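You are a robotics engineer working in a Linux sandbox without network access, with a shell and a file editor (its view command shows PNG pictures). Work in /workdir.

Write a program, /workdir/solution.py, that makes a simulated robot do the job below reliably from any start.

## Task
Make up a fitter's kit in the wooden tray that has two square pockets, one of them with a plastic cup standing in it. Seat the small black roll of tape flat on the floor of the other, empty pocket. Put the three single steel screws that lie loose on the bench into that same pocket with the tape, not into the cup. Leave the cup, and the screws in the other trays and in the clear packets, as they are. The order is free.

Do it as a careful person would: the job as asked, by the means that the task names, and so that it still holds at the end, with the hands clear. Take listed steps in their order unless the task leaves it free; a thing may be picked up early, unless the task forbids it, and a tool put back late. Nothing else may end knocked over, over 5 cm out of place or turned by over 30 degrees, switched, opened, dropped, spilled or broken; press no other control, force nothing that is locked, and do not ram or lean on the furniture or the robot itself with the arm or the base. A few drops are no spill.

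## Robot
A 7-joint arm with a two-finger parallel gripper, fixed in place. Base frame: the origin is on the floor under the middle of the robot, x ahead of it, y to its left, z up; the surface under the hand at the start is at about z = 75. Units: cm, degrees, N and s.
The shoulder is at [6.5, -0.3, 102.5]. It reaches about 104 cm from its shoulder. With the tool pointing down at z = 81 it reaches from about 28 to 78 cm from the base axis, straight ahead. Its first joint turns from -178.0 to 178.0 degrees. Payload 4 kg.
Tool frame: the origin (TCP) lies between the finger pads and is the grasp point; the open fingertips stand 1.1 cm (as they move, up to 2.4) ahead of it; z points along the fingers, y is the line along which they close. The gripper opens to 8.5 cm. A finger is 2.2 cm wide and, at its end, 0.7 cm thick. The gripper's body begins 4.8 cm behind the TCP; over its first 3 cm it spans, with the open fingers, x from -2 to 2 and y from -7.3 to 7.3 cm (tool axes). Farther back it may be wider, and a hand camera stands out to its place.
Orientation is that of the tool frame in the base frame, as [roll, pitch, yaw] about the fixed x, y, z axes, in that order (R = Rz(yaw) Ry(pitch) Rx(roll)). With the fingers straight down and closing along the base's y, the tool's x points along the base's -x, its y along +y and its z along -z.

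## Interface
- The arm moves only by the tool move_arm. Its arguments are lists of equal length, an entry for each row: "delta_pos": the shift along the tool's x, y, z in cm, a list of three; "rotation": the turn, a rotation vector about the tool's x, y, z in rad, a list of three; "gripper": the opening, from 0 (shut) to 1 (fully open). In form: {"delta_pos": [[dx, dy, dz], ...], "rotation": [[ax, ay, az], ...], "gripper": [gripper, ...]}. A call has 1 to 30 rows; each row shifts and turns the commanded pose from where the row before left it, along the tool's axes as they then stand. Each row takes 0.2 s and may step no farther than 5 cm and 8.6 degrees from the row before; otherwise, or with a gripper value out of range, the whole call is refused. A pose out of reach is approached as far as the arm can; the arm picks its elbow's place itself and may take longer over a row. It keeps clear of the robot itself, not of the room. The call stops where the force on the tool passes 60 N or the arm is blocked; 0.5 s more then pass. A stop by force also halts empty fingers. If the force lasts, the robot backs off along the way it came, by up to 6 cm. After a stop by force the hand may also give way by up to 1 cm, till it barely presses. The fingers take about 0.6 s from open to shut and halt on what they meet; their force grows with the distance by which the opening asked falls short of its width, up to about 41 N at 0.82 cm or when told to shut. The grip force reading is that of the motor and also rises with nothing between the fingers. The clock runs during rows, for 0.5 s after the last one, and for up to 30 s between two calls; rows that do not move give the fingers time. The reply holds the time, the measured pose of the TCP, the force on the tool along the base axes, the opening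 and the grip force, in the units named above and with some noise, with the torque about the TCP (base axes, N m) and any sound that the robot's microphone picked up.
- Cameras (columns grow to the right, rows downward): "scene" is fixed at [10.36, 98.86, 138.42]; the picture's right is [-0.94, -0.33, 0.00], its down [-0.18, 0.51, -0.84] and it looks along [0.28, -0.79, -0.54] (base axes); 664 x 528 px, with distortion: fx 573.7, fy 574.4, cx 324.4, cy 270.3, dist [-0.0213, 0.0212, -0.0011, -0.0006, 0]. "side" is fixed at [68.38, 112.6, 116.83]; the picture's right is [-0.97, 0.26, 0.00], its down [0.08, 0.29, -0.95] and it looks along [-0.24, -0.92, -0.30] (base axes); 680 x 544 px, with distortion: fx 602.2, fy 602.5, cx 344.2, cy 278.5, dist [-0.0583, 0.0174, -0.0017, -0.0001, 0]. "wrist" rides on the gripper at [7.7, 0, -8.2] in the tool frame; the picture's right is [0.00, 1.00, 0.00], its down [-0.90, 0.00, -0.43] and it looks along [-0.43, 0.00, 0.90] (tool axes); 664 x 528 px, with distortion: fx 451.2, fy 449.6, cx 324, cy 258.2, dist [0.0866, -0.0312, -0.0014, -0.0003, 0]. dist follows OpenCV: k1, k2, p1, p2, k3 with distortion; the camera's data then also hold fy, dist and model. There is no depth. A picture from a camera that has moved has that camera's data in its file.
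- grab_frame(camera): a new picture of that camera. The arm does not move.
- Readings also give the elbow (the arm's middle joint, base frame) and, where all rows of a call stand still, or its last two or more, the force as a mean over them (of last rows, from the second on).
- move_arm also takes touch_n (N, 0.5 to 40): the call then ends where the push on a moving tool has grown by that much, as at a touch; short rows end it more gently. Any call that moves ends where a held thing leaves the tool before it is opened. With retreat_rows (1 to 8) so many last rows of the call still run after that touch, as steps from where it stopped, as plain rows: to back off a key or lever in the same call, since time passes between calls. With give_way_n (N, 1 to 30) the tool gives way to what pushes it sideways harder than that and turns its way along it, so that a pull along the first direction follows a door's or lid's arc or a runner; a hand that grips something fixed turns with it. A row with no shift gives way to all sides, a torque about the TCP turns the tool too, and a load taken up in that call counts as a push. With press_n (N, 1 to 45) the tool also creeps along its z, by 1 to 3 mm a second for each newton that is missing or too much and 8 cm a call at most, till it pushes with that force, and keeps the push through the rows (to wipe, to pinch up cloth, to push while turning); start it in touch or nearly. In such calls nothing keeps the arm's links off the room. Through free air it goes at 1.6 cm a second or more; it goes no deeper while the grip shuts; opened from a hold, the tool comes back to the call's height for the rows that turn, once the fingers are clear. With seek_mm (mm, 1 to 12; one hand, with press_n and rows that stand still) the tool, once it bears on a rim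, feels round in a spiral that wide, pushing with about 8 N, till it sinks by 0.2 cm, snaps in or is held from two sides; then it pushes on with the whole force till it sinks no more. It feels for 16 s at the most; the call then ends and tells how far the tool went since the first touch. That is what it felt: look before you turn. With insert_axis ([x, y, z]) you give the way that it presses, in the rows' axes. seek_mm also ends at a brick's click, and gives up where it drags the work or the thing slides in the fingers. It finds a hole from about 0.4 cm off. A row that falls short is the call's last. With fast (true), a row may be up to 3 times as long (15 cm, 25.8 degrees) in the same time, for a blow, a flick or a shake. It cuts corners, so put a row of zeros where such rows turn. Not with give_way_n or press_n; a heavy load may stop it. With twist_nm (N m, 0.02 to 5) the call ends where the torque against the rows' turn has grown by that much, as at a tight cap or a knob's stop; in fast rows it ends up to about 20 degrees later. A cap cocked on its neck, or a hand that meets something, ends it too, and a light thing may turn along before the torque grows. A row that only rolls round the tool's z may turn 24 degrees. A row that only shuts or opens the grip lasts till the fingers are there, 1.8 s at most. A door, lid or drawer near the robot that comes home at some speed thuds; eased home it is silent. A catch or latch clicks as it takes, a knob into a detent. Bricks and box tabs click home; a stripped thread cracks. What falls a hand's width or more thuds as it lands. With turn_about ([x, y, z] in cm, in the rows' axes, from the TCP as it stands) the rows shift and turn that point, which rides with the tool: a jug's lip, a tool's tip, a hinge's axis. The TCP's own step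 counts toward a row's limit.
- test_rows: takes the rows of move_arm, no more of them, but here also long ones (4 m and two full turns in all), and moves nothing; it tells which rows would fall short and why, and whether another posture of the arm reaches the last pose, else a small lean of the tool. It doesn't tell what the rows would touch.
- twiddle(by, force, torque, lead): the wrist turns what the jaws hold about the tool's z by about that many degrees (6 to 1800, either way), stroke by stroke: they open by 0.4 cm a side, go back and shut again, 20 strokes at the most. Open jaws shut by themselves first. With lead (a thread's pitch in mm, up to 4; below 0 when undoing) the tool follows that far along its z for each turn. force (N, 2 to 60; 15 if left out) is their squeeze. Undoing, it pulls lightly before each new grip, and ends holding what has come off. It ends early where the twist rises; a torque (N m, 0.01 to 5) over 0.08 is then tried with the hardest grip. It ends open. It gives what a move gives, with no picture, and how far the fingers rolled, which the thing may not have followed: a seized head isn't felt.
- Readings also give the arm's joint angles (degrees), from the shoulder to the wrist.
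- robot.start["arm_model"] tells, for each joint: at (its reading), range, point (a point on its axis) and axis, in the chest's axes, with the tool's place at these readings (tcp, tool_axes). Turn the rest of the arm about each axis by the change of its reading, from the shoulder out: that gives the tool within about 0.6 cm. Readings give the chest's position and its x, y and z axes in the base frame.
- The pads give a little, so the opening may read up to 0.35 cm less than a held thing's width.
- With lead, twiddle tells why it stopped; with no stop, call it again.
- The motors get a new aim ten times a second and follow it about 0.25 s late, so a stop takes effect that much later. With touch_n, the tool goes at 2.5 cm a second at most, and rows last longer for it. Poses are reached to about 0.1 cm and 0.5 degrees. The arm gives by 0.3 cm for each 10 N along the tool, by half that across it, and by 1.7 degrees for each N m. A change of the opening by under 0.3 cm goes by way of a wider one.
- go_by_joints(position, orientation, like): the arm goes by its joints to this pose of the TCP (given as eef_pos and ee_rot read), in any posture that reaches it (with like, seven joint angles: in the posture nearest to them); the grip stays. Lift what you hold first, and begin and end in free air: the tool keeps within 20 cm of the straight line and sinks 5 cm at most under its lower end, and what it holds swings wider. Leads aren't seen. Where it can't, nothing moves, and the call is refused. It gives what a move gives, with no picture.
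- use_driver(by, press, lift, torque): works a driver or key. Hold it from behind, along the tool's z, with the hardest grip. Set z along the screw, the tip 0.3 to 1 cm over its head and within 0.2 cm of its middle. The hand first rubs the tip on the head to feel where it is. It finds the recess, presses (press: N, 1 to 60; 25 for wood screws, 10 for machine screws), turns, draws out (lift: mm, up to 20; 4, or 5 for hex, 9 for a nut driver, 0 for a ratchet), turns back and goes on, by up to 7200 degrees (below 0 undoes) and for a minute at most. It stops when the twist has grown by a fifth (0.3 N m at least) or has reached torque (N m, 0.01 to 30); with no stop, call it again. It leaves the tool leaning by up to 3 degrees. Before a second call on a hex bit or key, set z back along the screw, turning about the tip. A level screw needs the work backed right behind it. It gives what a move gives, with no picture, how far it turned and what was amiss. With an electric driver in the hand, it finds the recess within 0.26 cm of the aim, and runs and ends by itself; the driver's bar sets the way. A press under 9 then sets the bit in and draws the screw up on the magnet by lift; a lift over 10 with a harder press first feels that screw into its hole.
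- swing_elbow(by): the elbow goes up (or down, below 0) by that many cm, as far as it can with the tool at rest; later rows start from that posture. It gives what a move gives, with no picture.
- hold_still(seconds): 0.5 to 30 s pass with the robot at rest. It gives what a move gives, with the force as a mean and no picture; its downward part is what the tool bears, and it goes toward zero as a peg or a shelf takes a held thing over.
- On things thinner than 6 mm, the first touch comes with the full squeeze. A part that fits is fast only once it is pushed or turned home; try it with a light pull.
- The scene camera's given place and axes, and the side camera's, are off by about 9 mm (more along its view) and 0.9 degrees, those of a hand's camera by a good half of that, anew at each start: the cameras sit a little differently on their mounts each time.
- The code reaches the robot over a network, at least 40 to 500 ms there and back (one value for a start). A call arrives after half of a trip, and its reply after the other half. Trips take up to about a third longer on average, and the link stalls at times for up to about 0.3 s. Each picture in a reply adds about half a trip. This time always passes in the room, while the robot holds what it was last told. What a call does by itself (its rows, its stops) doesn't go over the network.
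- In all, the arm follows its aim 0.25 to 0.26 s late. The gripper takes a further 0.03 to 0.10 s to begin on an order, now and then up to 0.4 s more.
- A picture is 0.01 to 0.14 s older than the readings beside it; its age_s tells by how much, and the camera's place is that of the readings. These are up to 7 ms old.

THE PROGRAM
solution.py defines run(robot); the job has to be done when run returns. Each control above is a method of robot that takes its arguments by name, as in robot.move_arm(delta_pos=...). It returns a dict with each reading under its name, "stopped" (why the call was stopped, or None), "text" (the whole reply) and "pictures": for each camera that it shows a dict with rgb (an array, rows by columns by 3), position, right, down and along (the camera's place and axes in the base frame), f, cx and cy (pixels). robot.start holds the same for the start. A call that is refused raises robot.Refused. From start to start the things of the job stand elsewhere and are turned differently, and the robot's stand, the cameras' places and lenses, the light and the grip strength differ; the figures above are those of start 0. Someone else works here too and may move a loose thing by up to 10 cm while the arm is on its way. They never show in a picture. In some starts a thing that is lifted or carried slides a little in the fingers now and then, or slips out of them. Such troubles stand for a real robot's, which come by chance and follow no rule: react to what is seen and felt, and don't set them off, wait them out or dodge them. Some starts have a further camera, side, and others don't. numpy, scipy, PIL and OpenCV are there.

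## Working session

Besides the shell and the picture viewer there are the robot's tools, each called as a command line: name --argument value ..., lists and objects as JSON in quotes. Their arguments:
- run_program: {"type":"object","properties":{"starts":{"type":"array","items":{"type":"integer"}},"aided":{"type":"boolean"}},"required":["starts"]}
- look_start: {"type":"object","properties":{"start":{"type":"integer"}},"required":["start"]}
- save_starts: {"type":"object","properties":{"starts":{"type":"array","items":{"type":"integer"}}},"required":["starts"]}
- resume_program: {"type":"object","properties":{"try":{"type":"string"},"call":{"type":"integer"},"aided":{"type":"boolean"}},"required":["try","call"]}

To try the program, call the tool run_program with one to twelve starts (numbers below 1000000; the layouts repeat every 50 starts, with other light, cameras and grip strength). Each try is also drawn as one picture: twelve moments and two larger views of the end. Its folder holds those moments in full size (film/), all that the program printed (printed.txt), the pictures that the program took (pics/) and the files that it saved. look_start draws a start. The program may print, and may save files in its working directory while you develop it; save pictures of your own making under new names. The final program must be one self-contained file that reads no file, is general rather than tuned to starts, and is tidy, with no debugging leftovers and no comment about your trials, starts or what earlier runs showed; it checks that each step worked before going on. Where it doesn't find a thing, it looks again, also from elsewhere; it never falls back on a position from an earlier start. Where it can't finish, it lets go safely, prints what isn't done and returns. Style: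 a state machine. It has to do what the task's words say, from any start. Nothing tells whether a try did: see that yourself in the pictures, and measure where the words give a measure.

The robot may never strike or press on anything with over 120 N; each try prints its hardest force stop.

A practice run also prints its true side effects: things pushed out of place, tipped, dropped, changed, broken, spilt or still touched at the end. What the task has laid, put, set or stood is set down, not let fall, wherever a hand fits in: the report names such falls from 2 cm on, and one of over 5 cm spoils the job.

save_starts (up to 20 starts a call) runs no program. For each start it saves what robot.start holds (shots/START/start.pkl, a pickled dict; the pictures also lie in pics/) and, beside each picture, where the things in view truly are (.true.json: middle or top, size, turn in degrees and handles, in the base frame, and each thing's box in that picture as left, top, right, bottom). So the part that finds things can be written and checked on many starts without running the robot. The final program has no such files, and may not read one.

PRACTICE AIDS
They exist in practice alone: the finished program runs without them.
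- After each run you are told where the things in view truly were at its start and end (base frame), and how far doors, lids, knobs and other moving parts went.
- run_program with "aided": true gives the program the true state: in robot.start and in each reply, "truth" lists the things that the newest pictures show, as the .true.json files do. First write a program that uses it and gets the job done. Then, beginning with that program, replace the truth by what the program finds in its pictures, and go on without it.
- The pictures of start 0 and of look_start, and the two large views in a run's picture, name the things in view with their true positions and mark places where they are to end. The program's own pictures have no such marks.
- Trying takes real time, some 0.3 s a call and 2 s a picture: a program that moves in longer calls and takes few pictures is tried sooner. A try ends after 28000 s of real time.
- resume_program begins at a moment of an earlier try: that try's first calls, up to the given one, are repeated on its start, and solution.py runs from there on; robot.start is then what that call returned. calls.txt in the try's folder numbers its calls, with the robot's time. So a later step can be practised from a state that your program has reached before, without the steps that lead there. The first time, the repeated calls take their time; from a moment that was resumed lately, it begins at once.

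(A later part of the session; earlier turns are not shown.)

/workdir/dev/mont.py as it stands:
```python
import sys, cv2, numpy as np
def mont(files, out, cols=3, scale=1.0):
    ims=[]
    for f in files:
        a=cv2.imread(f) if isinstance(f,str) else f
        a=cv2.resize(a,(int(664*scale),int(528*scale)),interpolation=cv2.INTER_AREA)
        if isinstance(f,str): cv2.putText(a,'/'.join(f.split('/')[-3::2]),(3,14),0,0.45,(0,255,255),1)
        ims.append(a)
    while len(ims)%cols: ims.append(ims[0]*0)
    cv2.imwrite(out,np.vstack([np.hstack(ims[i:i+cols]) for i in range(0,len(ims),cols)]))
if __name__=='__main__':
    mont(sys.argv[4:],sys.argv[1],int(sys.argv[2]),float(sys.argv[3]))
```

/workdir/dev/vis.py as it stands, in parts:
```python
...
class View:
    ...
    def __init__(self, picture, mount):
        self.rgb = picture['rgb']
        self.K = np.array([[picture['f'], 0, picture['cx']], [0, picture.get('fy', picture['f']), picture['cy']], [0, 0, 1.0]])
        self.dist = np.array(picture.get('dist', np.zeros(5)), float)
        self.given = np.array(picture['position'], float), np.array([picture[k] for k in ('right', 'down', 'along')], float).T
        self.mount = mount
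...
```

```bash
cd /workdir && cat > dev/see.py <<'E'
import numpy as np, cv2
from collections import namedtuple
from scipy.ndimage import map_coordinates, maximum_filter
from scipy.optimize import least_squares, minimize
from scipy.signal import fftconvolve
from scipy.spatial.transform import Rotation as Rot

SCREW_LENGTH = 1.8
TAPE_RADIUS, TAPE_HOLE, TAPE_HEIGHT = 2.4, 1.33, 1.8
POCKET, WALL, TRAY_BACK, RIM_HEIGHT, FLOOR_HEIGHT = 4.33, 0.78, 13.0, 5.5, 0.5
CUP_RADIUS, CUP_HEIGHT = 3.1, 8.0

def turn(degrees): return np.exp(1j * np.radians(degrees))
def angle(z): return np.degrees(np.angle(z))
def point(place, z): return np.stack([np.real(place), np.imag(place), np.broadcast_to(z, np.shape(place))], -1)
def flat(p): return p[..., 0] + 1j * p[..., 1]
def tip_ahead(opening): return np.sqrt(5.75**2 - (opening / 2 - 0.55)**2) - 3.3

class View:
    def __init__(self, picture, tcp, rotation, opening, mount):
        self.rgb, self.mount = picture['rgb'], mount
        self.lens = np.array([[picture['f'], 0, picture['cx']], [0, picture.get('fy', picture['f']), picture['cy']], [0, 0, 1.0]])
        self.dist = np.array(picture.get('dist', np.zeros(5)), float)
        self.origin = np.array(picture['position'], float)
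        self.axes = Rot.from_matrix(np.array([picture[k] for k in ('right', 'down', 'along')], float).T).as_matrix()
        end, inner = tip_ahead(opening), opening / 2
        section = [(end + 0.3, inner - 0.25, 1.35), (end + 0.3, inner + 1.0, 1.35), (end - 3.5, inner + 2.6, 1.5), (end - 3.5, inner - 0.25, 1.5), (-4.8, 7.5, 2.2), (-4.8, max(0, inner - 2), 2.2)]
        self.fingers = [tcp + rotation.apply([(x * half, side * y, z) for z, y, half in section for x in (-1, 1)]) for side in (-1, 1)]
    def camera(self):
        return self.origin + self.axes @ self.mount[:3], self.axes @ Rot.from_rotvec(self.mount[3:]).as_matrix()
    def rays(self, pixels):
        xy = cv2.undistortPoints(np.array(pixels, float).reshape(-1, 1, 2), self.lens, self.dist).reshape(-1, 2)
        return np.c_[xy, np.ones(len(xy))]
    def land(self, rays, z):
        origin, axes = self.camera()
        rays = rays @ axes.T
        return flat(origin + rays * (z - origin[2]) / np.minimum(rays[:, 2:], -0.3))
    def project(self, points):
        origin, axes = self.camera()
        q = (points - origin) @ axes
        x, y = (q[..., k] / np.maximum(q[..., 2], 0.1) for k in (0, 1))
        r2 = np.minimum(x * x + y * y, 1.5)
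        k1, k2, p1, p2, k3 = self.dist
        gain = 1 + r2 * (k1 + r2 * (k2 + r2 * k3))
        u, v = x * gain + 2 * p1 * x * y + p2 * (r2 + 2 * x * x), y * gain + 2 * p2 * x * y + p1 * (r2 + 2 * y * y)
        return np.stack([self.lens[0, 0] * u + self.lens[0, 2], self.lens[1, 1] * v + self.lens[1, 2]], -1)
    def clear(self):
        mask = np.ones(self.rgb.shape[:2], np.uint8)
        for finger in self.fingers:
            cv2.fillConvexPoly(mask, cv2.convexHull(self.project(finger).astype(np.int32)), 0)
        return mask

class Plan:
    def __init__(self, view, z, scale, centre=None, reach=None):
        if centre is None:
            rows, columns = view.rgb.shape[:2]
            corners = view.land(view.rays([(0, 0), (columns, 0), (0, rows), (columns, rows)]), z)
        else:
            corners = centre + reach * np.array([-1 - 1j, 1 + 1j])
        xs, ys = (np.arange(part.min(), part.max(), 1 / scale) for part in (corners.real, corners.imag))
        self.scale, self.places = scale, xs[:, None] + 1j * ys
        pixels = view.project(point(self.places, z)).astype(np.float32)
        self.rgb = cv2.remap(view.rgb, pixels, None, cv2.INTER_LINEAR, borderMode=cv2.BORDER_REPLICATE)
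        self.seen = cv2.remap(view.clear(), pixels, None, cv2.INTER_NEAREST) > 0
    def sample(self, field, places):
        index = (places - self.places[0, 0]) * self.scale
        return map_coordinates(field, [index.real, index.imag], order=1)
    def edges(self, power, blur, faint):
        level = np.log(cv2.GaussianBlur(self.rgb.astype(np.float32), (0, 0), blur * self.scale) + 10)
        dx, dy = np.gradient(level, 1 / self.scale, axis=(0, 1))
        slope = (dx + 1j * dy)**power
        return slope.mean(2) / (np.abs(slope).mean(2) + faint**power) * self.seen
    def sweep(self, field, places, weights):
        half = int(np.abs(places).max() * self.scale) + 2
        kernel = np.zeros((2 * half + 1,) * 2, weights.dtype)
        index = half * (1 + 1j) - places * self.scale
        np.add.at(kernel, (np.rint(index.real).astype(int), np.rint(index.imag).astype(int)), weights / len(weights))
        return fftconvolve(field, kernel, 'same').real
    def peaks(self, score, least, apart, most):
        rows, columns = np.nonzero((score >= maximum_filter(score, int(apart * self.scale) | 1)) & (score > least))
        return [(r, c) for _, r, c in sorted(zip(-score[rows, columns], rows, columns))[:most]]

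def circle(radius, count=96):
    normals = turn(np.arange(count) * 360 / count)
    return radius * normals, normals

def climb(score, start, steps):
    simplex = np.vstack([start, start + np.diag(steps)])
    best = minimize(lambda x: -score(x), start, method='Nelder-Mead', options=dict(initial_simplex=simplex, xatol=0.005, fatol=1e-4))
    return best.x, -best.fun

def tray_outline():
    places, normals = [], []
    def rail(a, b):
        middle = np.linspace(a, b, int(abs(b - a) * 4)); across = 1j * (b - a) / abs(b - a)
        for side in (-1, 1):
            places.append(middle + side * across * WALL / 2); normals.append(np.full(len(middle), -side * across))
    m = POCKET + WALL / 2
    for side in (-1, 1):
        rail(-POCKET + side * m * 1j, TRAY_BACK + side * m * 1j)
        rail(side * m - POCKET * 1j, side * m + POCKET * 1j)
    return np.concatenate(places), np.concatenate(normals)

Tray = namedtuple('Tray', 'place heading score cup')
def fit_tray(view, level, place, heading):
    places, normals = tray_outline()
    plan = Plan(view, level + RIM_HEIGHT, 12, place, 16)
    x = np.array([place.real, place.imag, heading])
    for blur in (0.25, 0.08):
        field = plan.edges(1, blur, 0.6)
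        x, score = climb(lambda x: np.mean(plan.sample(field, complex(*x[:2]) + places * turn(x[2])) / (normals * turn(x[2]))).real, x, (0.2, 0.2, 1.5))
    place, heading = complex(*x[:2]), x[2]
    plan = Plan(view, level + CUP_HEIGHT, 10, place + (TRAY_BACK + POCKET + WALL) / 2 * turn(heading), 5.5)
    places, normals = circle(CUP_RADIUS)
    cup = plan.sweep(plan.edges(2, 0.1, 0.3), places, normals**-2).max()
    return Tray(place, heading, score, cup)

def find_tray(view, level):
    places, normals = tray_outline()
    plan = Plan(view, level + RIM_HEIGHT, 5)
    field = plan.edges(1, 0.2, 0.4)
    headings = np.arange(0, 360, 4)
    scores = np.array([plan.sweep(field, places * turn(h), 1 / (normals * turn(h))) for h in headings])
    return [fit_tray(view, level, plan.places[at], headings[scores[:, at[0], at[1]].argmax()]) for at in plan.peaks(scores.max(0), 0.1, 3, 4)]

Tape = namedtuple('Tape', 'place score outer inner')
def find_tapes(view, top, centre=None, reach=None):
    plan = Plan(view, top, 14, centre, reach)
    field = plan.edges(2, 0.09, 0.12)
    rings = [circle(TAPE_RADIUS), circle(TAPE_HOLE)]
    rough = np.minimum(*(plan.sweep(field, places, normals**-2) for places, normals in rings))
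    sharp = plan.edges(2, 0.07, 0.5)
    found = []
    for at in plan.peaks(rough, 0.2, 3, 4):
        fit = lambda x, f: [np.mean(plan.sample(f, complex(*x) + places) / normals**2).real for places, normals in rings]
        x, _ = climb(lambda x: sum(fit(x, sharp)), point(plan.places[at], 0)[:2], (0.1, 0.1))
        found.append(Tape(complex(*x), rough[at], *fit(x, field)))
    return found

Screw = namedtuple('Screw', 'place heading score clutter length width colour')
def find_screws(view, z, centre=None, reach=None, least=0.06):
    plan = Plan(view, z, 14, centre, reach)
    soft = cv2.GaussianBlur(plan.rgb, (0, 0), 0.6)
    level = np.log(soft + 20.0)
    odd = np.linalg.norm(level - np.log(cv2.medianBlur(soft, 19) + 20.0), axis=2).astype(np.float32)
    odd = odd / (odd + 1.0)
    g = (np.arange(45) - 22) / plan.scale; grid = g[:, None] + 1j * g
    headings = np.arange(0, 180, 12); scores = []; rings = []
    mean = lambda mask: cv2.filter2D(odd, -1, (mask / mask.sum()).astype(np.float32))
    for h in headings:
        q = grid / turn(h); x, y = q.real, np.abs(q.imag)
        thirds = [mean((np.abs(x - at) < 0.28) & (y < 0.15)) for at in (-0.56, 0, 0.56)]
        flanks = [mean((np.abs(x) < 0.9) & (np.abs(side * q.imag - 0.6) < 0.15)) for side in (-1, 1)]
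        ends = [mean((np.abs(x - at) < 0.17) & (y < 0.2)) for at in (-1.35, 1.35)]
        around = np.max(flanks + ends, 0)
        scores.append((np.min(thirds, 0) + np.mean(thirds, 0)) / 2 - around); rings.append(around)
    scores = np.array(scores) * (cv2.erode(plan.seen.astype(np.uint8), np.ones((15, 15), np.uint8)) > 0)
    found = []
    for at in plan.peaks(scores.max(0), least, 1.0, 30):
        k = scores[:, at[0], at[1]].argmax()
        place, heading = plan.places[at], headings[k]
        along, across = np.arange(-1.5, 1.51, 0.05), np.arange(-0.5, 0.51, 0.05)
        patch = along[:, None] + 1j * across
        for _ in range(3):
            values = plan.sample(odd, place + patch * turn(heading))
            core = values[:, 7:14].max(1)
            body = values > 0.5 * np.median(core[16:45])
            body &= (np.abs(patch.imag) < 0.36)
            if not body.any(): break
            spots = patch[body]; middle = spots.mean()
            ends = np.percentile(spots.real, [1, 99])
            place += (ends.mean() + 1j * middle.imag) * turn(heading)
            heading += angle(np.mean((spots - middle)**2)) / 2
        else:
            rgb = np.array([plan.sample(plan.rgb[..., c].astype(float), place + np.linspace(-0.7, 0.7, 15) * turn(heading)).mean() for c in range(3)])
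            found.append(Screw(place, heading, scores[k][at], rings[k][at], ends[1] - ends[0], body.sum() * 0.0025 / max(0.1, ends[1] - ends[0]), 1 - rgb.min() / max(rgb.max(), 1)))
    return found
E
cat > dev/data.py <<'E'
import sys,pickle,glob; sys.path.insert(0,'dev')
import numpy as np
from scipy.spatial.transform import Rotation as Rot
import see
N=pickle.load(open('tmp/mounts2.pkl','rb'))
N['012_start5']=N['011_start5']=np.r_[0.14,-0.68,0.6,np.radians([0.14,0.07,-0.08])]
N['011_start1']=np.r_[-0.26,0.2,-0.42,np.radians([-0.33,0.09,-0.56])]
def views(run, mod=see):
    L=pickle.load(open(f'runs/{run}/log.pkl','rb'))
    for l in L: l['view']=mod.View(l['pic'],l['p'],Rot.from_matrix(l['R']),l['opening'],N[run])
    return L
RUNS=list(N)
E
cat > dev/t_mask.py <<'E'
from data import *
import cv2
from mont import mont
ims=[]
for run,ids in (('011_start0',(7,8,18,19)),('011_start3',(7,14,15,20))):
    L=views(run)
    for i in ids:
        v=L[i]['view']; im=v.rgb[:,:,::-1].copy(); cs,_=cv2.findContours(1-v.clear(),cv2.RETR_EXTERNAL,cv2.CHAIN_APPROX_NONE); cv2.drawContours(im,cs,-1,(0,255,0),1); ims.append(im)
mont(ims,'tmp/a.png',4,0.6)
E
python3 dev/t_mask.py
```

```text
(no output)
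```

View /workdir/tmp/a.png

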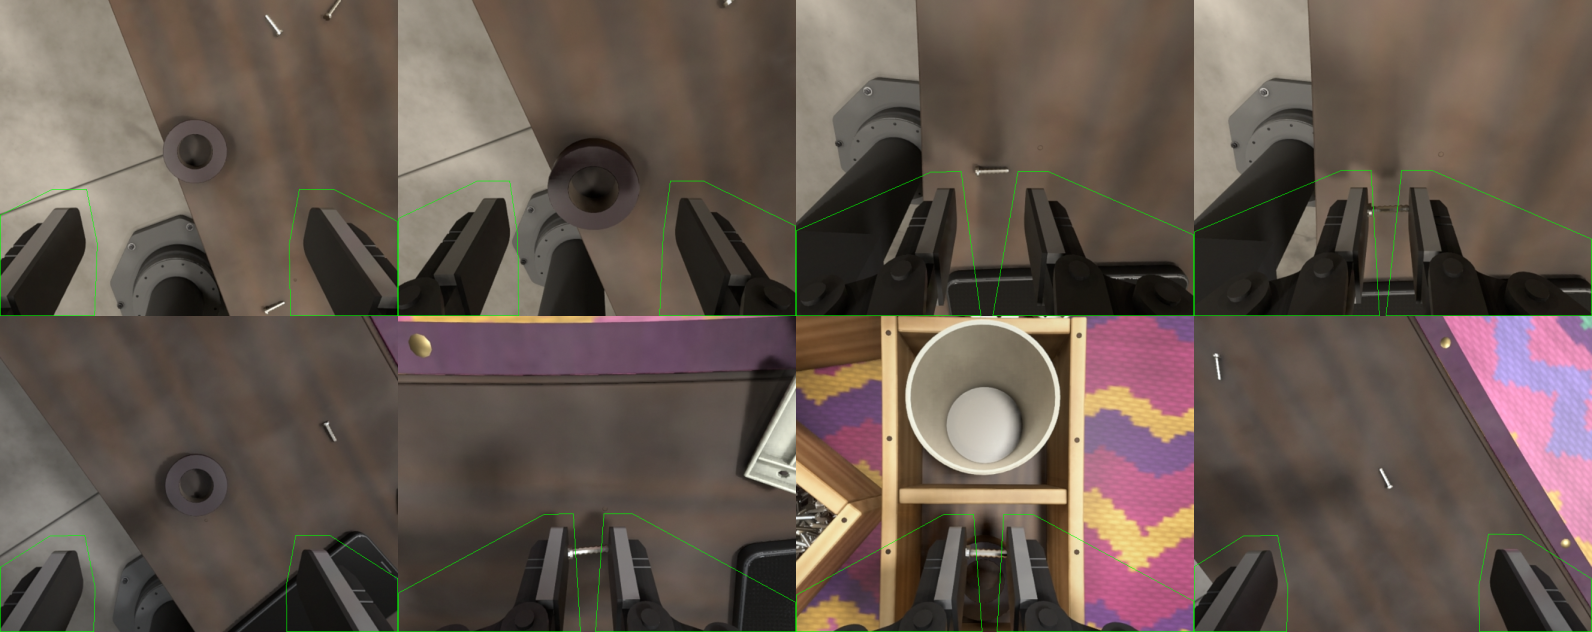

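```bash
cd /workdir && python3 - <<'E'
s=open('dev/see.py').read()
a=s.index("        section = [");b=s.index("    def camera(self)")
s=s[:a]+"""        pad = [(1.25, inner - 0.1, end + 0.1), (1.25, inner + 0.85, end + 0.1), (1.25, inner + 1.9, end - 2.5), (1.25, inner + 2.2, -4.8), (1.25, inner - 0.1, -4.8)]
        links = [(2, y, z) for y in (inner + 0.2, inner + 4.5) for z in (end - 4.5, -4.8)]
        self.fingers = [tcp + rotation.apply([(k * x, side * y, z) for x, y, z in part for k in (-1, 1)]) for part in (pad, links) for side in (-1, 1)]
"""+s[b:]
s=s.replace("np.ones((15, 15), np.uint8)","np.ones((7, 7), np.uint8)")
open('dev/see.py','w').write(s)
E
python3 dev/t_mask.py
cat > dev/t_det.py <<'E'
from data import *
import time
from see import *
R=[]
t0=time.time()
for run in RUNS:
    L=views(run)
    tr=[t for t in L[4]['truth'] if t['name']=='divided wooden tray near part'][0]; c=complex(*tr['top'][:2])
    for i in (2,3):
        t=time.time(); T=find_tray(L[i]['view'],75.2)
        print(run,i,' | '.join(f"{abs(x.place-c):.2f} {x.heading:.1f} s{x.score:.2f} c{x.cup:.2f}" for x in T[:3]),round(time.time()-t,1))
    print('   ',' | '.join(f"{(x.place-c)/turn(11):.2f} {x.heading:.1f} s{x.score:.2f} c{x.cup:.2f}" for x in [fit_tray(l['view'],75.2,c+0.2,12) for l in L[4:7]+[l for l in L if l['note'].startswith('over')][-1:]]))
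E
python3 dev/t_det.py
```

```text
011_start0 2 16.78 330.6 s0.21 c0.00 | 11.84 59.6 s0.21 c0.18 | 24.23 330.6 s0.20 c0.18 1.9
011_start0 3 0.02 11.3 s0.78 c0.89 | 9.37 191.3 s0.62 c0.35 | 2.30 11.3 s0.52 c0.89 1.1
    -0.02-0.01j 11.3 s0.78 c0.88 | 0.02-0.01j 11.4 s0.77 c0.92 | 0.02-0.02j 11.2 s0.69 c0.93 | -0.00-0.00j 11.2 s0.47 c0.63
011_start1 2 16.88 330.6 s0.24 c0.04 | 11.90 60.0 s0.21 c0.19 | 24.29 330.8 s0.21 c0.19 1.3
011_start1 3 0.08 11.2 s0.76 c0.91 | 9.45 191.3 s0.60 c0.33 | 2.12 11.3 s0.52 c0.89 1.0
    -0.05+0.04j 11.2 s0.78 c0.91 | 0.05-0.02j 11.4 s0.77 c0.93 | 0.06+0.01j 11.2 s0.68 c0.93 | 0.12+0.03j 11.3 s0.48 c0.69
011_start2 2 31.40 -1.1 s0.17 c0.32 | 33.95 91.8 s0.18 c0.21 | 25.07 179.5 s0.15 c0.46 0.9
011_start2 3 0.05 11.2 s0.80 c0.91 | 9.40 191.2 s0.66 c0.42 | 3.04 11.1 s0.50 c0.72 0.6
    -0.03+0.03j 11.2 s0.80 c0.91 | 0.04-0.01j 11.2 s0.78 c0.93 | 0.10+0.05j 11.2 s0.72 c0.93 | -0.00+0.06j 10.9 s0.51 c0.77
011_start3 2 36.23 17.8 s0.15 c0.23 | 26.84 198.3 s0.16 c0.21 | 38.54 89.7 s0.15 c0.24 1.2
011_start3 3 0.13 11.3 s0.78 c0.93 | 9.46 191.2 s0.64 c0.40 | 2.57 11.3 s0.52 c0.80 0.6
    0.06+0.12j 11.3 s0.80 c0.93 | 0.15+0.05j 11.4 s0.77 c0.93 | 0.19+0.09j 11.3 s0.67 c0.93 | -0.03+0.25j 11.0 s0.53 c0.92
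011_start4 2 16.83 330.8 s0.26 c0.06 | 20.22 331.5 s0.21 c0.16 | 11.60 62.0 s0.21 c0.22 0.8
011_start4 3 0.06 11.3 s0.77 c0.90 | 9.39 191.3 s0.61 c0.35 | 2.22 11.3 s0.52 c0.91 0.7
    -0.07+0.02j 11.3 s0.79 c0.92 | -0.04-0.01j 11.4 s0.77 c0.94 | -0.01-0.01j 11.2 s0.70 c0.95 | -0.02+0.11j 10.7 s0.49 c0.68
011_start5 2 25.29 184.2 s0.14 c0.40 | 34.02 91.6 s0.16 c0.21 | 41.64 90.0 s0.17 c0.15 1.0
011_start5 3 0.06 11.2 s0.78 c0.91 | 9.34 191.2 s0.63 c0.40 | 2.66 11.2 s0.52 c0.80 0.9
    -0.02+0.03j 11.2 s0.79 c0.91 | 0.03-0.02j 11.3 s0.77 c0.92 | 0.03+0.09j 11.1 s0.69 c0.94 | -0.05+0.05j 11.0 s0.53 c0.84
012_start5 2 25.33 184.4 s0.14 c0.42 | 34.06 91.4 s0.16 c0.20 | 41.69 90.0 s0.17 c0.15 0.9
012_start5 3 0.10 11.1 s0.78 c0.91 | 9.51 191.1 s0.64 c0.40 | 2.50 11.1 s0.52 c0.77 0.7
    -0.04+0.13j 11.3 s0.79 c0.92 | 0.05+0.04j 11.3 s0.77 c0.92 | 0.07-0.02j 11.1 s0.69 c0.93 | -0.20-0.02j 11.4 s0.52 c0.93
011_start7 2 16.94 330.7 s0.30 c0.10 | 11.88 60.6 s0.23 c0.24 | 20.31 331.2 s0.23 c0.19 0.9
011_start7 3 0.09 11.2 s0.79 c0.93 | 9.52 191.3 s0.62 c0.34 | 2.10 11.3 s0.53 c0.91 0.6
    0.05+0.05j 11.2 s0.80 c0.92 | 0.12+0.00j 11.4 s0.78 c0.94 | 0.17+0.08j 11.2 s0.67 c0.93 | 0.15+0.22j 10.7 s0.50 c0.72
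011_start8 2 36.88 89.3 s0.15 c0.25 | 33.49 91.6 s0.19 c0.21 | 24.58 178.6 s0.16 c0.46 0.9
011_start8 3 0.03 11.2 s0.79 c0.92 | 9.43 191.2 s0.64 c0.33 | 2.30 11.3 s0.52 c0.92 0.6
    -0.01-0.00j 11.2 s0.79 c0.92 | 0.05-0.04j 11.5 s0.79 c0.94 | 0.10+0.05j 11.2 s0.71 c0.95 | 0.10+0.13j 10.8 s0.49 c0.64
011_start9 2 16.75 330.8 s0.24 c0.03 | 11.66 60.4 s0.22 c0.20 | 24.11 330.6 s0.23 c0.19 1.1
011_start9 3 0.04 11.3 s0.80 c0.90 | 9.42 191.4 s0.63 c0.35 | 2.13 11.3 s0.52 c0.90 0.8
    -0.09-0.01j 11.3 s0.80 c0.91 | -0.00-0.05j 11.4 s0.78 c0.92 | 0.05+0.01j 11.2 s0.73 c0.94 | 0.03+0.04j 11.0 s0.49 c0.67
011_start11 2 16.93 331.1 s0.26 c0.06 | 11.81 61.0 s0.25 c0.26 | 24.20 332.4 s0.21 c0.25 1.0
011_start11 3 0.12 11.2 s0.75 c0.92 | 9.53 191.2 s0.59 c0.31 | 2.00 11.1 s0.50 c0.91 1.2
    0.05+0.04j 11.2 s0.73 c0.88 | 0.12-0.01j 11.3 s0.74 c0.89 | 0.15+0.04j 11.2 s0.65 c0.91 | 0.14-0.02j 11.5 s0.49 c0.71
012_start11 2 16.91 331.1 s0.26 c0.07 | 11.78 60.9 s0.25 c0.29 | 24.18 332.3 s0.20 c0.29 1.0
012_start11 3 0.10 11.2 s0.75 c0.92 | 9.51 191.2 s0.59 c0.31 | 2.00 11.1 s0.50 c0.91 0.7
    0.04+0.02j 11.2 s0.75 c0.90 | 0.11-0.02j 11.3 s0.74 c0.90 | 0.14+0.03j 11.2 s0.65 c0.91 | 0.16-0.00j 11.1 s0.48 c0.72
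012_start13 2 16.94 331.3 s0.32 c0.06 | 11.82 60.9 s0.30 c0.28 | 24.27 331.1 s0.26 c0.26 0.8
012_start13 3 0.10 11.2 s0.81 c0.93 | 9.50 191.2 s0.64 c0.30 | 2.12 11.2 s0.55 c0.93 0.7
    -0.00+0.04j 11.2 s0.80 c0.91 | 0.12-0.02j 11.4 s0.79 c0.92 | 0.13+0.04j 11.2 s0.66 c0.92 | 0.07+0.16j 11.0 s0.47 c0.63
012_start16 2 16.91 331.9 s0.32 c0.10 | 11.82 60.8 s0.30 c0.32 | 24.16 332.4 s0.26 c0.33 0.9
012_start16 3 0.14 11.2 s0.79 c0.91 | 9.53 191.2 s0.62 c0.31 | 1.96 11.2 s0.53 c0.91 0.6
    0.02+0.07j 11.2 s0.80 c0.93 | 0.10+0.03j 11.5 s0.79 c0.94 | 0.14+0.09j 11.2 s0.71 c0.94 | 0.06-0.07j 11.8 s0.47 c0.72
```

View /workdir/tmp/a.png

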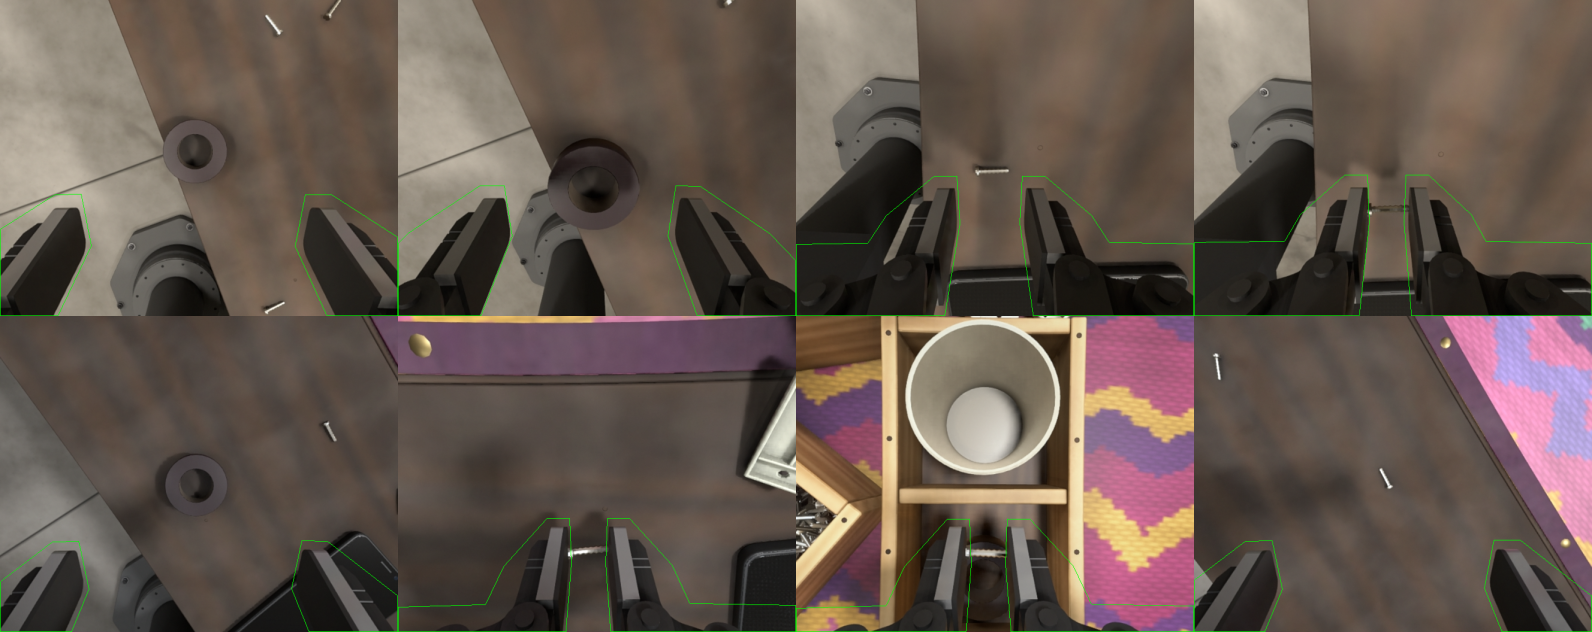

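```bash
cd /workdir && cat > dev/t_det2.py <<'E'
from data import *
import time,sys
from see import *
from multiprocessing import Pool
cv2.setNumThreads(1)
def work(run):
    L=views(run); out=[]
    for i,l in enumerate(L):
        kind=l['note'].split()[0]
        if kind not in ('survey','look','hover','high','check','dragged'): continue
        v=l['view']; clear=v.clear()
        def vis(p,m=12):
            u=v.project(np.array(p,float)); 
            return m<u[0]<664-m and m<u[1]<528-m and clear[int(u[1])-m//2:int(u[1])+m//2,int(u[0])-m//2:int(u[0])+m//2].all()
        tp=[t for t in l['truth'] if 'insulating' in t['name']]; sc=[t for t in l['truth'] if t['name']=='screw']
        top=tp[0]['foot_top_z'][1] if tp and kind=='check' else 76.9
        T=find_tapes(v,top); S=find_screws(v,76.0 if kind=='check' else 75.3)
        out.append(dict(run=run,i=i,kind=kind,note=l['note'],T=T,S=S,tp=[(t,vis(t['centre'],30)) for t in tp],sc=[(t,vis(t['centre'])) for t in sc]))
    return out
if __name__=='__main__':
    t=time.time()
    with Pool(2) as p: R=sum(p.map(work,RUNS),[])
    pickle.dump(R,open('tmp/det.pkl','wb')); print(time.time()-t,len(R))
E
cat > dev/t_det3.py <<'E'
from data import *
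from see import *
R=pickle.load(open('tmp/det.pkl','rb'))
np.set_printoptions(precision=2,suppress=True,linewidth=160)
pc=lambda a:np.percentile(a,[0,5,50,95,100]) if len(a) else None
for kind in ('survey','high','look','hover','dragged','check'):
    tt=[];tf=[];st=[];sf=[];miss=[];tm=[]
    for r in R:
        if r['kind']!=kind: continue
        for t,vis in r['tp']:
            m=[x for x in r['T'] if abs(x.place-complex(*t['centre'][:2]))<0.7]
            if m and vis: tt.append((m[0].score,m[0].outer,m[0].inner,abs(m[0].place-complex(*t['centre'][:2]))))
            elif vis: tm.append((r['run'],r['i']))
        tf+=[x.score for x in r['T'] if not any(abs(x.place-complex(*t['centre'][:2]))<0.7 for t,_ in r['tp'])]
        for t,vis in r['sc']:
            if t['centre'][0]>78 : continue
            m=[x for x in r['S'] if abs(x.place-complex(*t['centre'][:2]))<0.6]
            if m and vis: x=m[0]; st.append((x.score,x.clutter,x.length,x.width,x.colour,abs(x.place-complex(*t['centre'][:2])),abs((x.heading-t['yaw']+90)%180-90),t['centre'][2]>75.3))
            elif vis: miss.append((r['run'],r['i'],t['centre']))
        sf+=[(x.score,x.clutter) for x in r['S'] if not any(abs(x.place-complex(*t['centre'][:2]))<0.9 for t,_ in r['sc'])]
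    print('==',kind); tt=np.array(tt); st=np.array(st); sf=np.array(sf)
    if len(tt): print('tape',len(tt),[pc(tt[:,k]) for k in range(4)],'miss',tm,'false',pc(tf))
    for mat in (0,1):
        q=st[st[:,7]==mat] if len(st) else []
        if len(q): print('screw mat',mat,len(q),'\n  ','\n   '.join(n+str(pc(q[:,k])) for k,n in enumerate(('score','clut','len','wid','col','err','deg'))))
    print('miss',miss); print('false',len(sf),pc(sf[:,0]),'clutter',pc(sf[:,1]))
E
python3 dev/t_det2.py && python3 dev/t_det3.py
```

```text
395.40134739875793 387
== survey
tape 32 [array([0.66, 0.7 , 0.87, 0.99, 0.99]), array([0.74, 0.82, 0.88, 0.99, 0.99]), array([0.64, 0.71, 0.96, 0.99, 0.99]), array([0.01, 0.03, 0.1 , 0.19, 0.22])] miss [] false [0.23 0.25 0.37 0.56 0.6 ]
screw mat 0 90 
   score[0.19 0.25 0.41 0.49 0.51]
   clut[0.02 0.02 0.04 0.06 0.07]
   len[1.6  1.69 1.8  2.   2.5 ]
   wid[0.24 0.27 0.35 0.44 0.48]
   col[0.   0.01 0.07 0.16 0.19]
   err[0.01 0.03 0.09 0.18 0.44]
   deg[0.04 0.22 1.27 2.94 3.87]
miss [('011_start3', 2, [48.7, 65.4, 75.2])]
false 1586 [0.11 0.14 0.22 0.33 0.43] clutter [0.02 0.04 0.1  0.21 0.33]
== high
tape 21 [array([0.78, 0.82, 0.88, 0.95, 0.98]), array([0.76, 0.81, 0.88, 0.94, 0.97]), array([0.79, 0.88, 0.95, 0.98, 0.98]), array([0.04, 0.06, 0.25, 0.31, 0.32])] miss [] false [0.23 0.28 0.37 0.44 0.47]
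screw mat 0 12 
   score[0.27 0.29 0.4  0.49 0.49]
   clut[0.02 0.02 0.03 0.08 0.09]
   len[1.6  1.65 1.9  2.22 2.43]
   wid[0.25 0.26 0.32 0.37 0.38]
   col[0.02 0.02 0.06 0.09 0.09]
   err[0.04 0.05 0.09 0.4  0.51]
   deg[0.06 0.12 0.79 2.87 4.25]
screw mat 1 7 
   score[0.19 0.19 0.22 0.28 0.29]
   clut[0.04 0.05 0.07 0.12 0.12]
   len[1.65 1.67 1.8  2.64 2.7 ]
   wid[0.19 0.2  0.28 0.39 0.42]
   col[0.06 0.06 0.11 0.18 0.19]
   err[0.09 0.1  0.16 0.43 0.47]
   deg[ 0.68  1.28  4.35 10.32 11.15]
miss [('012_start5', 39, [63.9, 36.5, 75.4]), ('012_start5', 43, [67.9, 29.0, 75.4]), ('012_start5', 59, [69.4, 24.7, 75.4]), ('012_start11', 23, [47.3, 47.2, 75.4]), ('012_start11', 27, [64.7, 19.4, 75.4]), ('012_start11', 39, [51.3, 43.9, 75.4]), ('012_start11', 43, [67.2, 14.1, 75.4]), ('012_start11', 73, [62.2, 29.7, 75.4]), ('012_start11', 77, [68.0, 14.9, 75.4]), ('012_start13', 36, [67.4, 18.1, 75.4]), ('012_start13', 40, [67.8, 8.6, 75.4]), ('012_start13', 49, [57.8, 35.8, 75.4]), ('012_start16', 53, [65.0, 23.2, 75.4]), ('012_start16', 75, [68.1, 13.4, 75.4])]
false 934 [0.11 0.17 0.22 0.34 0.49] clutter [0.02 0.06 0.14 0.24 0.41]
== look
tape 30 [array([0.52, 0.55, 0.87, 0.93, 0.94]), array([0.46, 0.48, 0.87, 0.92, 0.93]), array([0.69, 0.71, 0.94, 0.98, 0.98]), array([0.  , 0.03, 0.1 , 0.28, 0.28])] miss [('012_start13', 37)] false [0.2  0.2  0.27 0.35 0.38]
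screw mat 0 113 
   score[0.21 0.26 0.4  0.5  0.52]
   clut[0.02 0.02 0.03 0.06 0.11]
   len[1.65 1.7  1.8  2.45 2.8 ]
   wid[0.21 0.25 0.29 0.37 0.5 ]
   col[0.   0.01 0.05 0.17 0.26]
   err[0.01 0.03 0.08 0.37 0.58]
   deg[ 0.    0.11  1.13  4.09 12.45]
screw mat 1 12 
   score[0.14 0.15 0.2  0.27 0.28]
   clut[0.03 0.04 0.06 0.11 0.11]
   len[1.7  1.7  1.82 2.34 2.76]
   wid[0.24 0.25 0.3  0.46 0.53]
   col[0.02 0.03 0.07 0.14 0.15]
   err[0.02 0.03 0.12 0.21 0.22]
   deg[0.24 0.43 1.01 5.77 8.16]
miss [('012_start5', 60, [69.4, 24.7, 75.4]), ('012_start5', 63, [69.4, 24.7, 75.4]), ('012_start11', 28, [64.7, 19.4, 75.4]), ('012_start11', 31, [64.2, 19.5, 75.4]), ('012_start11', 44, [67.2, 14.1, 75.4]), ('012_start11', 47, [67.1, 14.4, 75.4]), ('012_start11', 50, [67.1, 14.6, 75.4]), ('012_start11', 74, [62.2, 29.7, 75.4]), ('012_start11', 78, [68.0, 14.9, 75.4]), ('012_start11', 81, [68.0, 14.8, 75.4]), ('012_start11', 84, [67.9, 14.7, 75.4]), ('012_start13', 37, [67.4, 18.1, 75.4]), ('012_start13', 50, [57.8, 35.8, 75.4]), ('012_start16', 54, [65.0, 23.2, 75.4]), ('012_start16', 57, [65.0, 23.1, 75.4]), ('012_start16', 60, [64.9, 23.0, 75.5]), ('012_start16', 63, [64.8, 23.0, 75.5]), ('012_start16', 76, [68.1, 13.4, 75.4])]
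false 2994 [0.06 0.07 0.15 0.27 0.43] clutter [0.01 0.03 0.07 0.22 0.32]
== hover
tape 26 [array([0.63, 0.66, 0.82, 0.97, 0.98]), array([0.7 , 0.71, 0.85, 0.97, 0.98]), array([0.63, 0.67, 0.87, 0.99, 0.99]), array([0.05, 0.05, 0.1 , 0.18, 0.24])] miss [] false [0.2  0.2  0.24 0.33 0.39]
screw mat 0 63 
   score[0.19 0.25 0.36 0.43 0.47]
   clut[0.02 0.03 0.05 0.09 0.1 ]
   len[1.7  1.7  1.8  2.   2.07]
   wid[0.24 0.27 0.42 0.55 0.57]
   col[0.   0.01 0.13 0.27 0.3 ]
   err[0.03 0.04 0.13 0.23 0.27]
   deg[0.02 0.05 1.5  4.48 8.52]
screw mat 1 26 
   score[0.11 0.17 0.23 0.37 0.38]
   clut[0.01 0.03 0.11 0.16 0.17]
   len[1.68 1.7  1.83 2.63 2.73]
   wid[0.19 0.21 0.5  0.59 0.63]
   col[0.07 0.09 0.23 0.42 0.46]
   err[0.06 0.08 0.16 0.42 0.54]
   deg[ 0.02  0.16  2.5   8.46 14.21]
miss [('012_start16', 55, [65.0, 23.2, 75.4]), ('012_start16', 58, [65.0, 23.1, 75.4]), ('012_start16', 61, [64.9, 23.0, 75.5]), ('012_start16', 64, [64.8, 23.0, 75.5])]
false 1780 [0.06 0.07 0.13 0.26 0.38] clutter [0.01 0.03 0.08 0.22 0.4 ]
== dragged
screw mat 0 7 
   score[0.3  0.31 0.37 0.41 0.41]
   clut[0.03 0.03 0.03 0.06 0.06]
   len[1.7  1.7  1.8  2.76 2.78]
   wid[0.29 0.29 0.38 0.42 0.42]
   col[0.03 0.04 0.09 0.1  0.1 ]
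   err[0.04 0.04 0.05 0.55 0.59]
   deg[0.32 0.64 2.14 3.69 3.97]
miss []
false 180 [0.06 0.07 0.14 0.18 0.21] clutter [0.02 0.02 0.05 0.09 0.11]
== check
tape 55 [array([0.89, 0.9 , 0.94, 0.96, 0.97]), array([0.89, 0.9 , 0.94, 0.96, 0.96]), array([0.94, 0.95, 0.96, 0.97, 0.98]), array([0.01, 0.02, 0.09, 0.16, 0.19])] miss [] false [0.28 0.29 0.35 0.5  0.51]
miss []
false 1632 [0.14 0.16 0.2  0.34 0.46] clutter [0.04 0.05 0.13 0.23 0.33]
```

```bash
cd /workdir && cat > dev/t_det4.py <<'E'
from data import *
from see import *
R=pickle.load(open('tmp/det.pkl','rb'))
F=[];B=[]
for r in R:
    if r['kind']=='check': continue
    for x in r['S']:
        d=[abs(x.place-complex(*t['centre'][:2])) for t,_ in r['sc']]+[9]
        if min(d)>0.9 and x.clutter<0.13 and x.colour<0.3 and 1.5<x.length<2.3: F.append((x.score,r['run'],r['i'],x))
        elif 0.3<min(d)<0.9 and x.place.real<78: B.append((x.score,r['run'],r['i'],x))
F.sort(key=lambda f:-f[0]); print(len(F),len(B))
sel=[];
for f in F:
    if sum(abs(f[3].place-g[3].place)<2 for g in sel)<2: sel.append(f)
sel=sel[:60]+B[:24]
ims=[None]*len(sel)
for run in set(f[1] for f in sel):
    L=views(run)
    for k,f in enumerate(sel):
        if f[1]!=run: continue
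        x=f[3]; p=Plan(L[f[2]]['view'],75.3,25,x.place,3); im=cv2.resize(p.rgb[:,:,::-1],(150,150))
        for e in (-1,1):
            q=e*x.length/2*turn(x.heading)*25; cv2.circle(im,(int(75+q.imag),int(75+q.real)),2,(0,0,255),-1)
        cv2.putText(im,f"{x.score:.2f} {x.clutter:.2f} {x.place.real:.0f},{x.place.imag:.0f}",(2,12),0,0.42,(0,255,255),1); cv2.putText(im,L[f[2]]['note'][:5],(2,146),0,0.42,(0,255,255),1); ims[k]=im
while len(ims)%12: ims.append(ims[0]*0)
cv2.imwrite('tmp/a.png',np.vstack([np.hstack(ims[i:i+12]) for i in range(0,len(ims),12)]))
E
python3 dev/t_det4.py
```

```text
386 37
```

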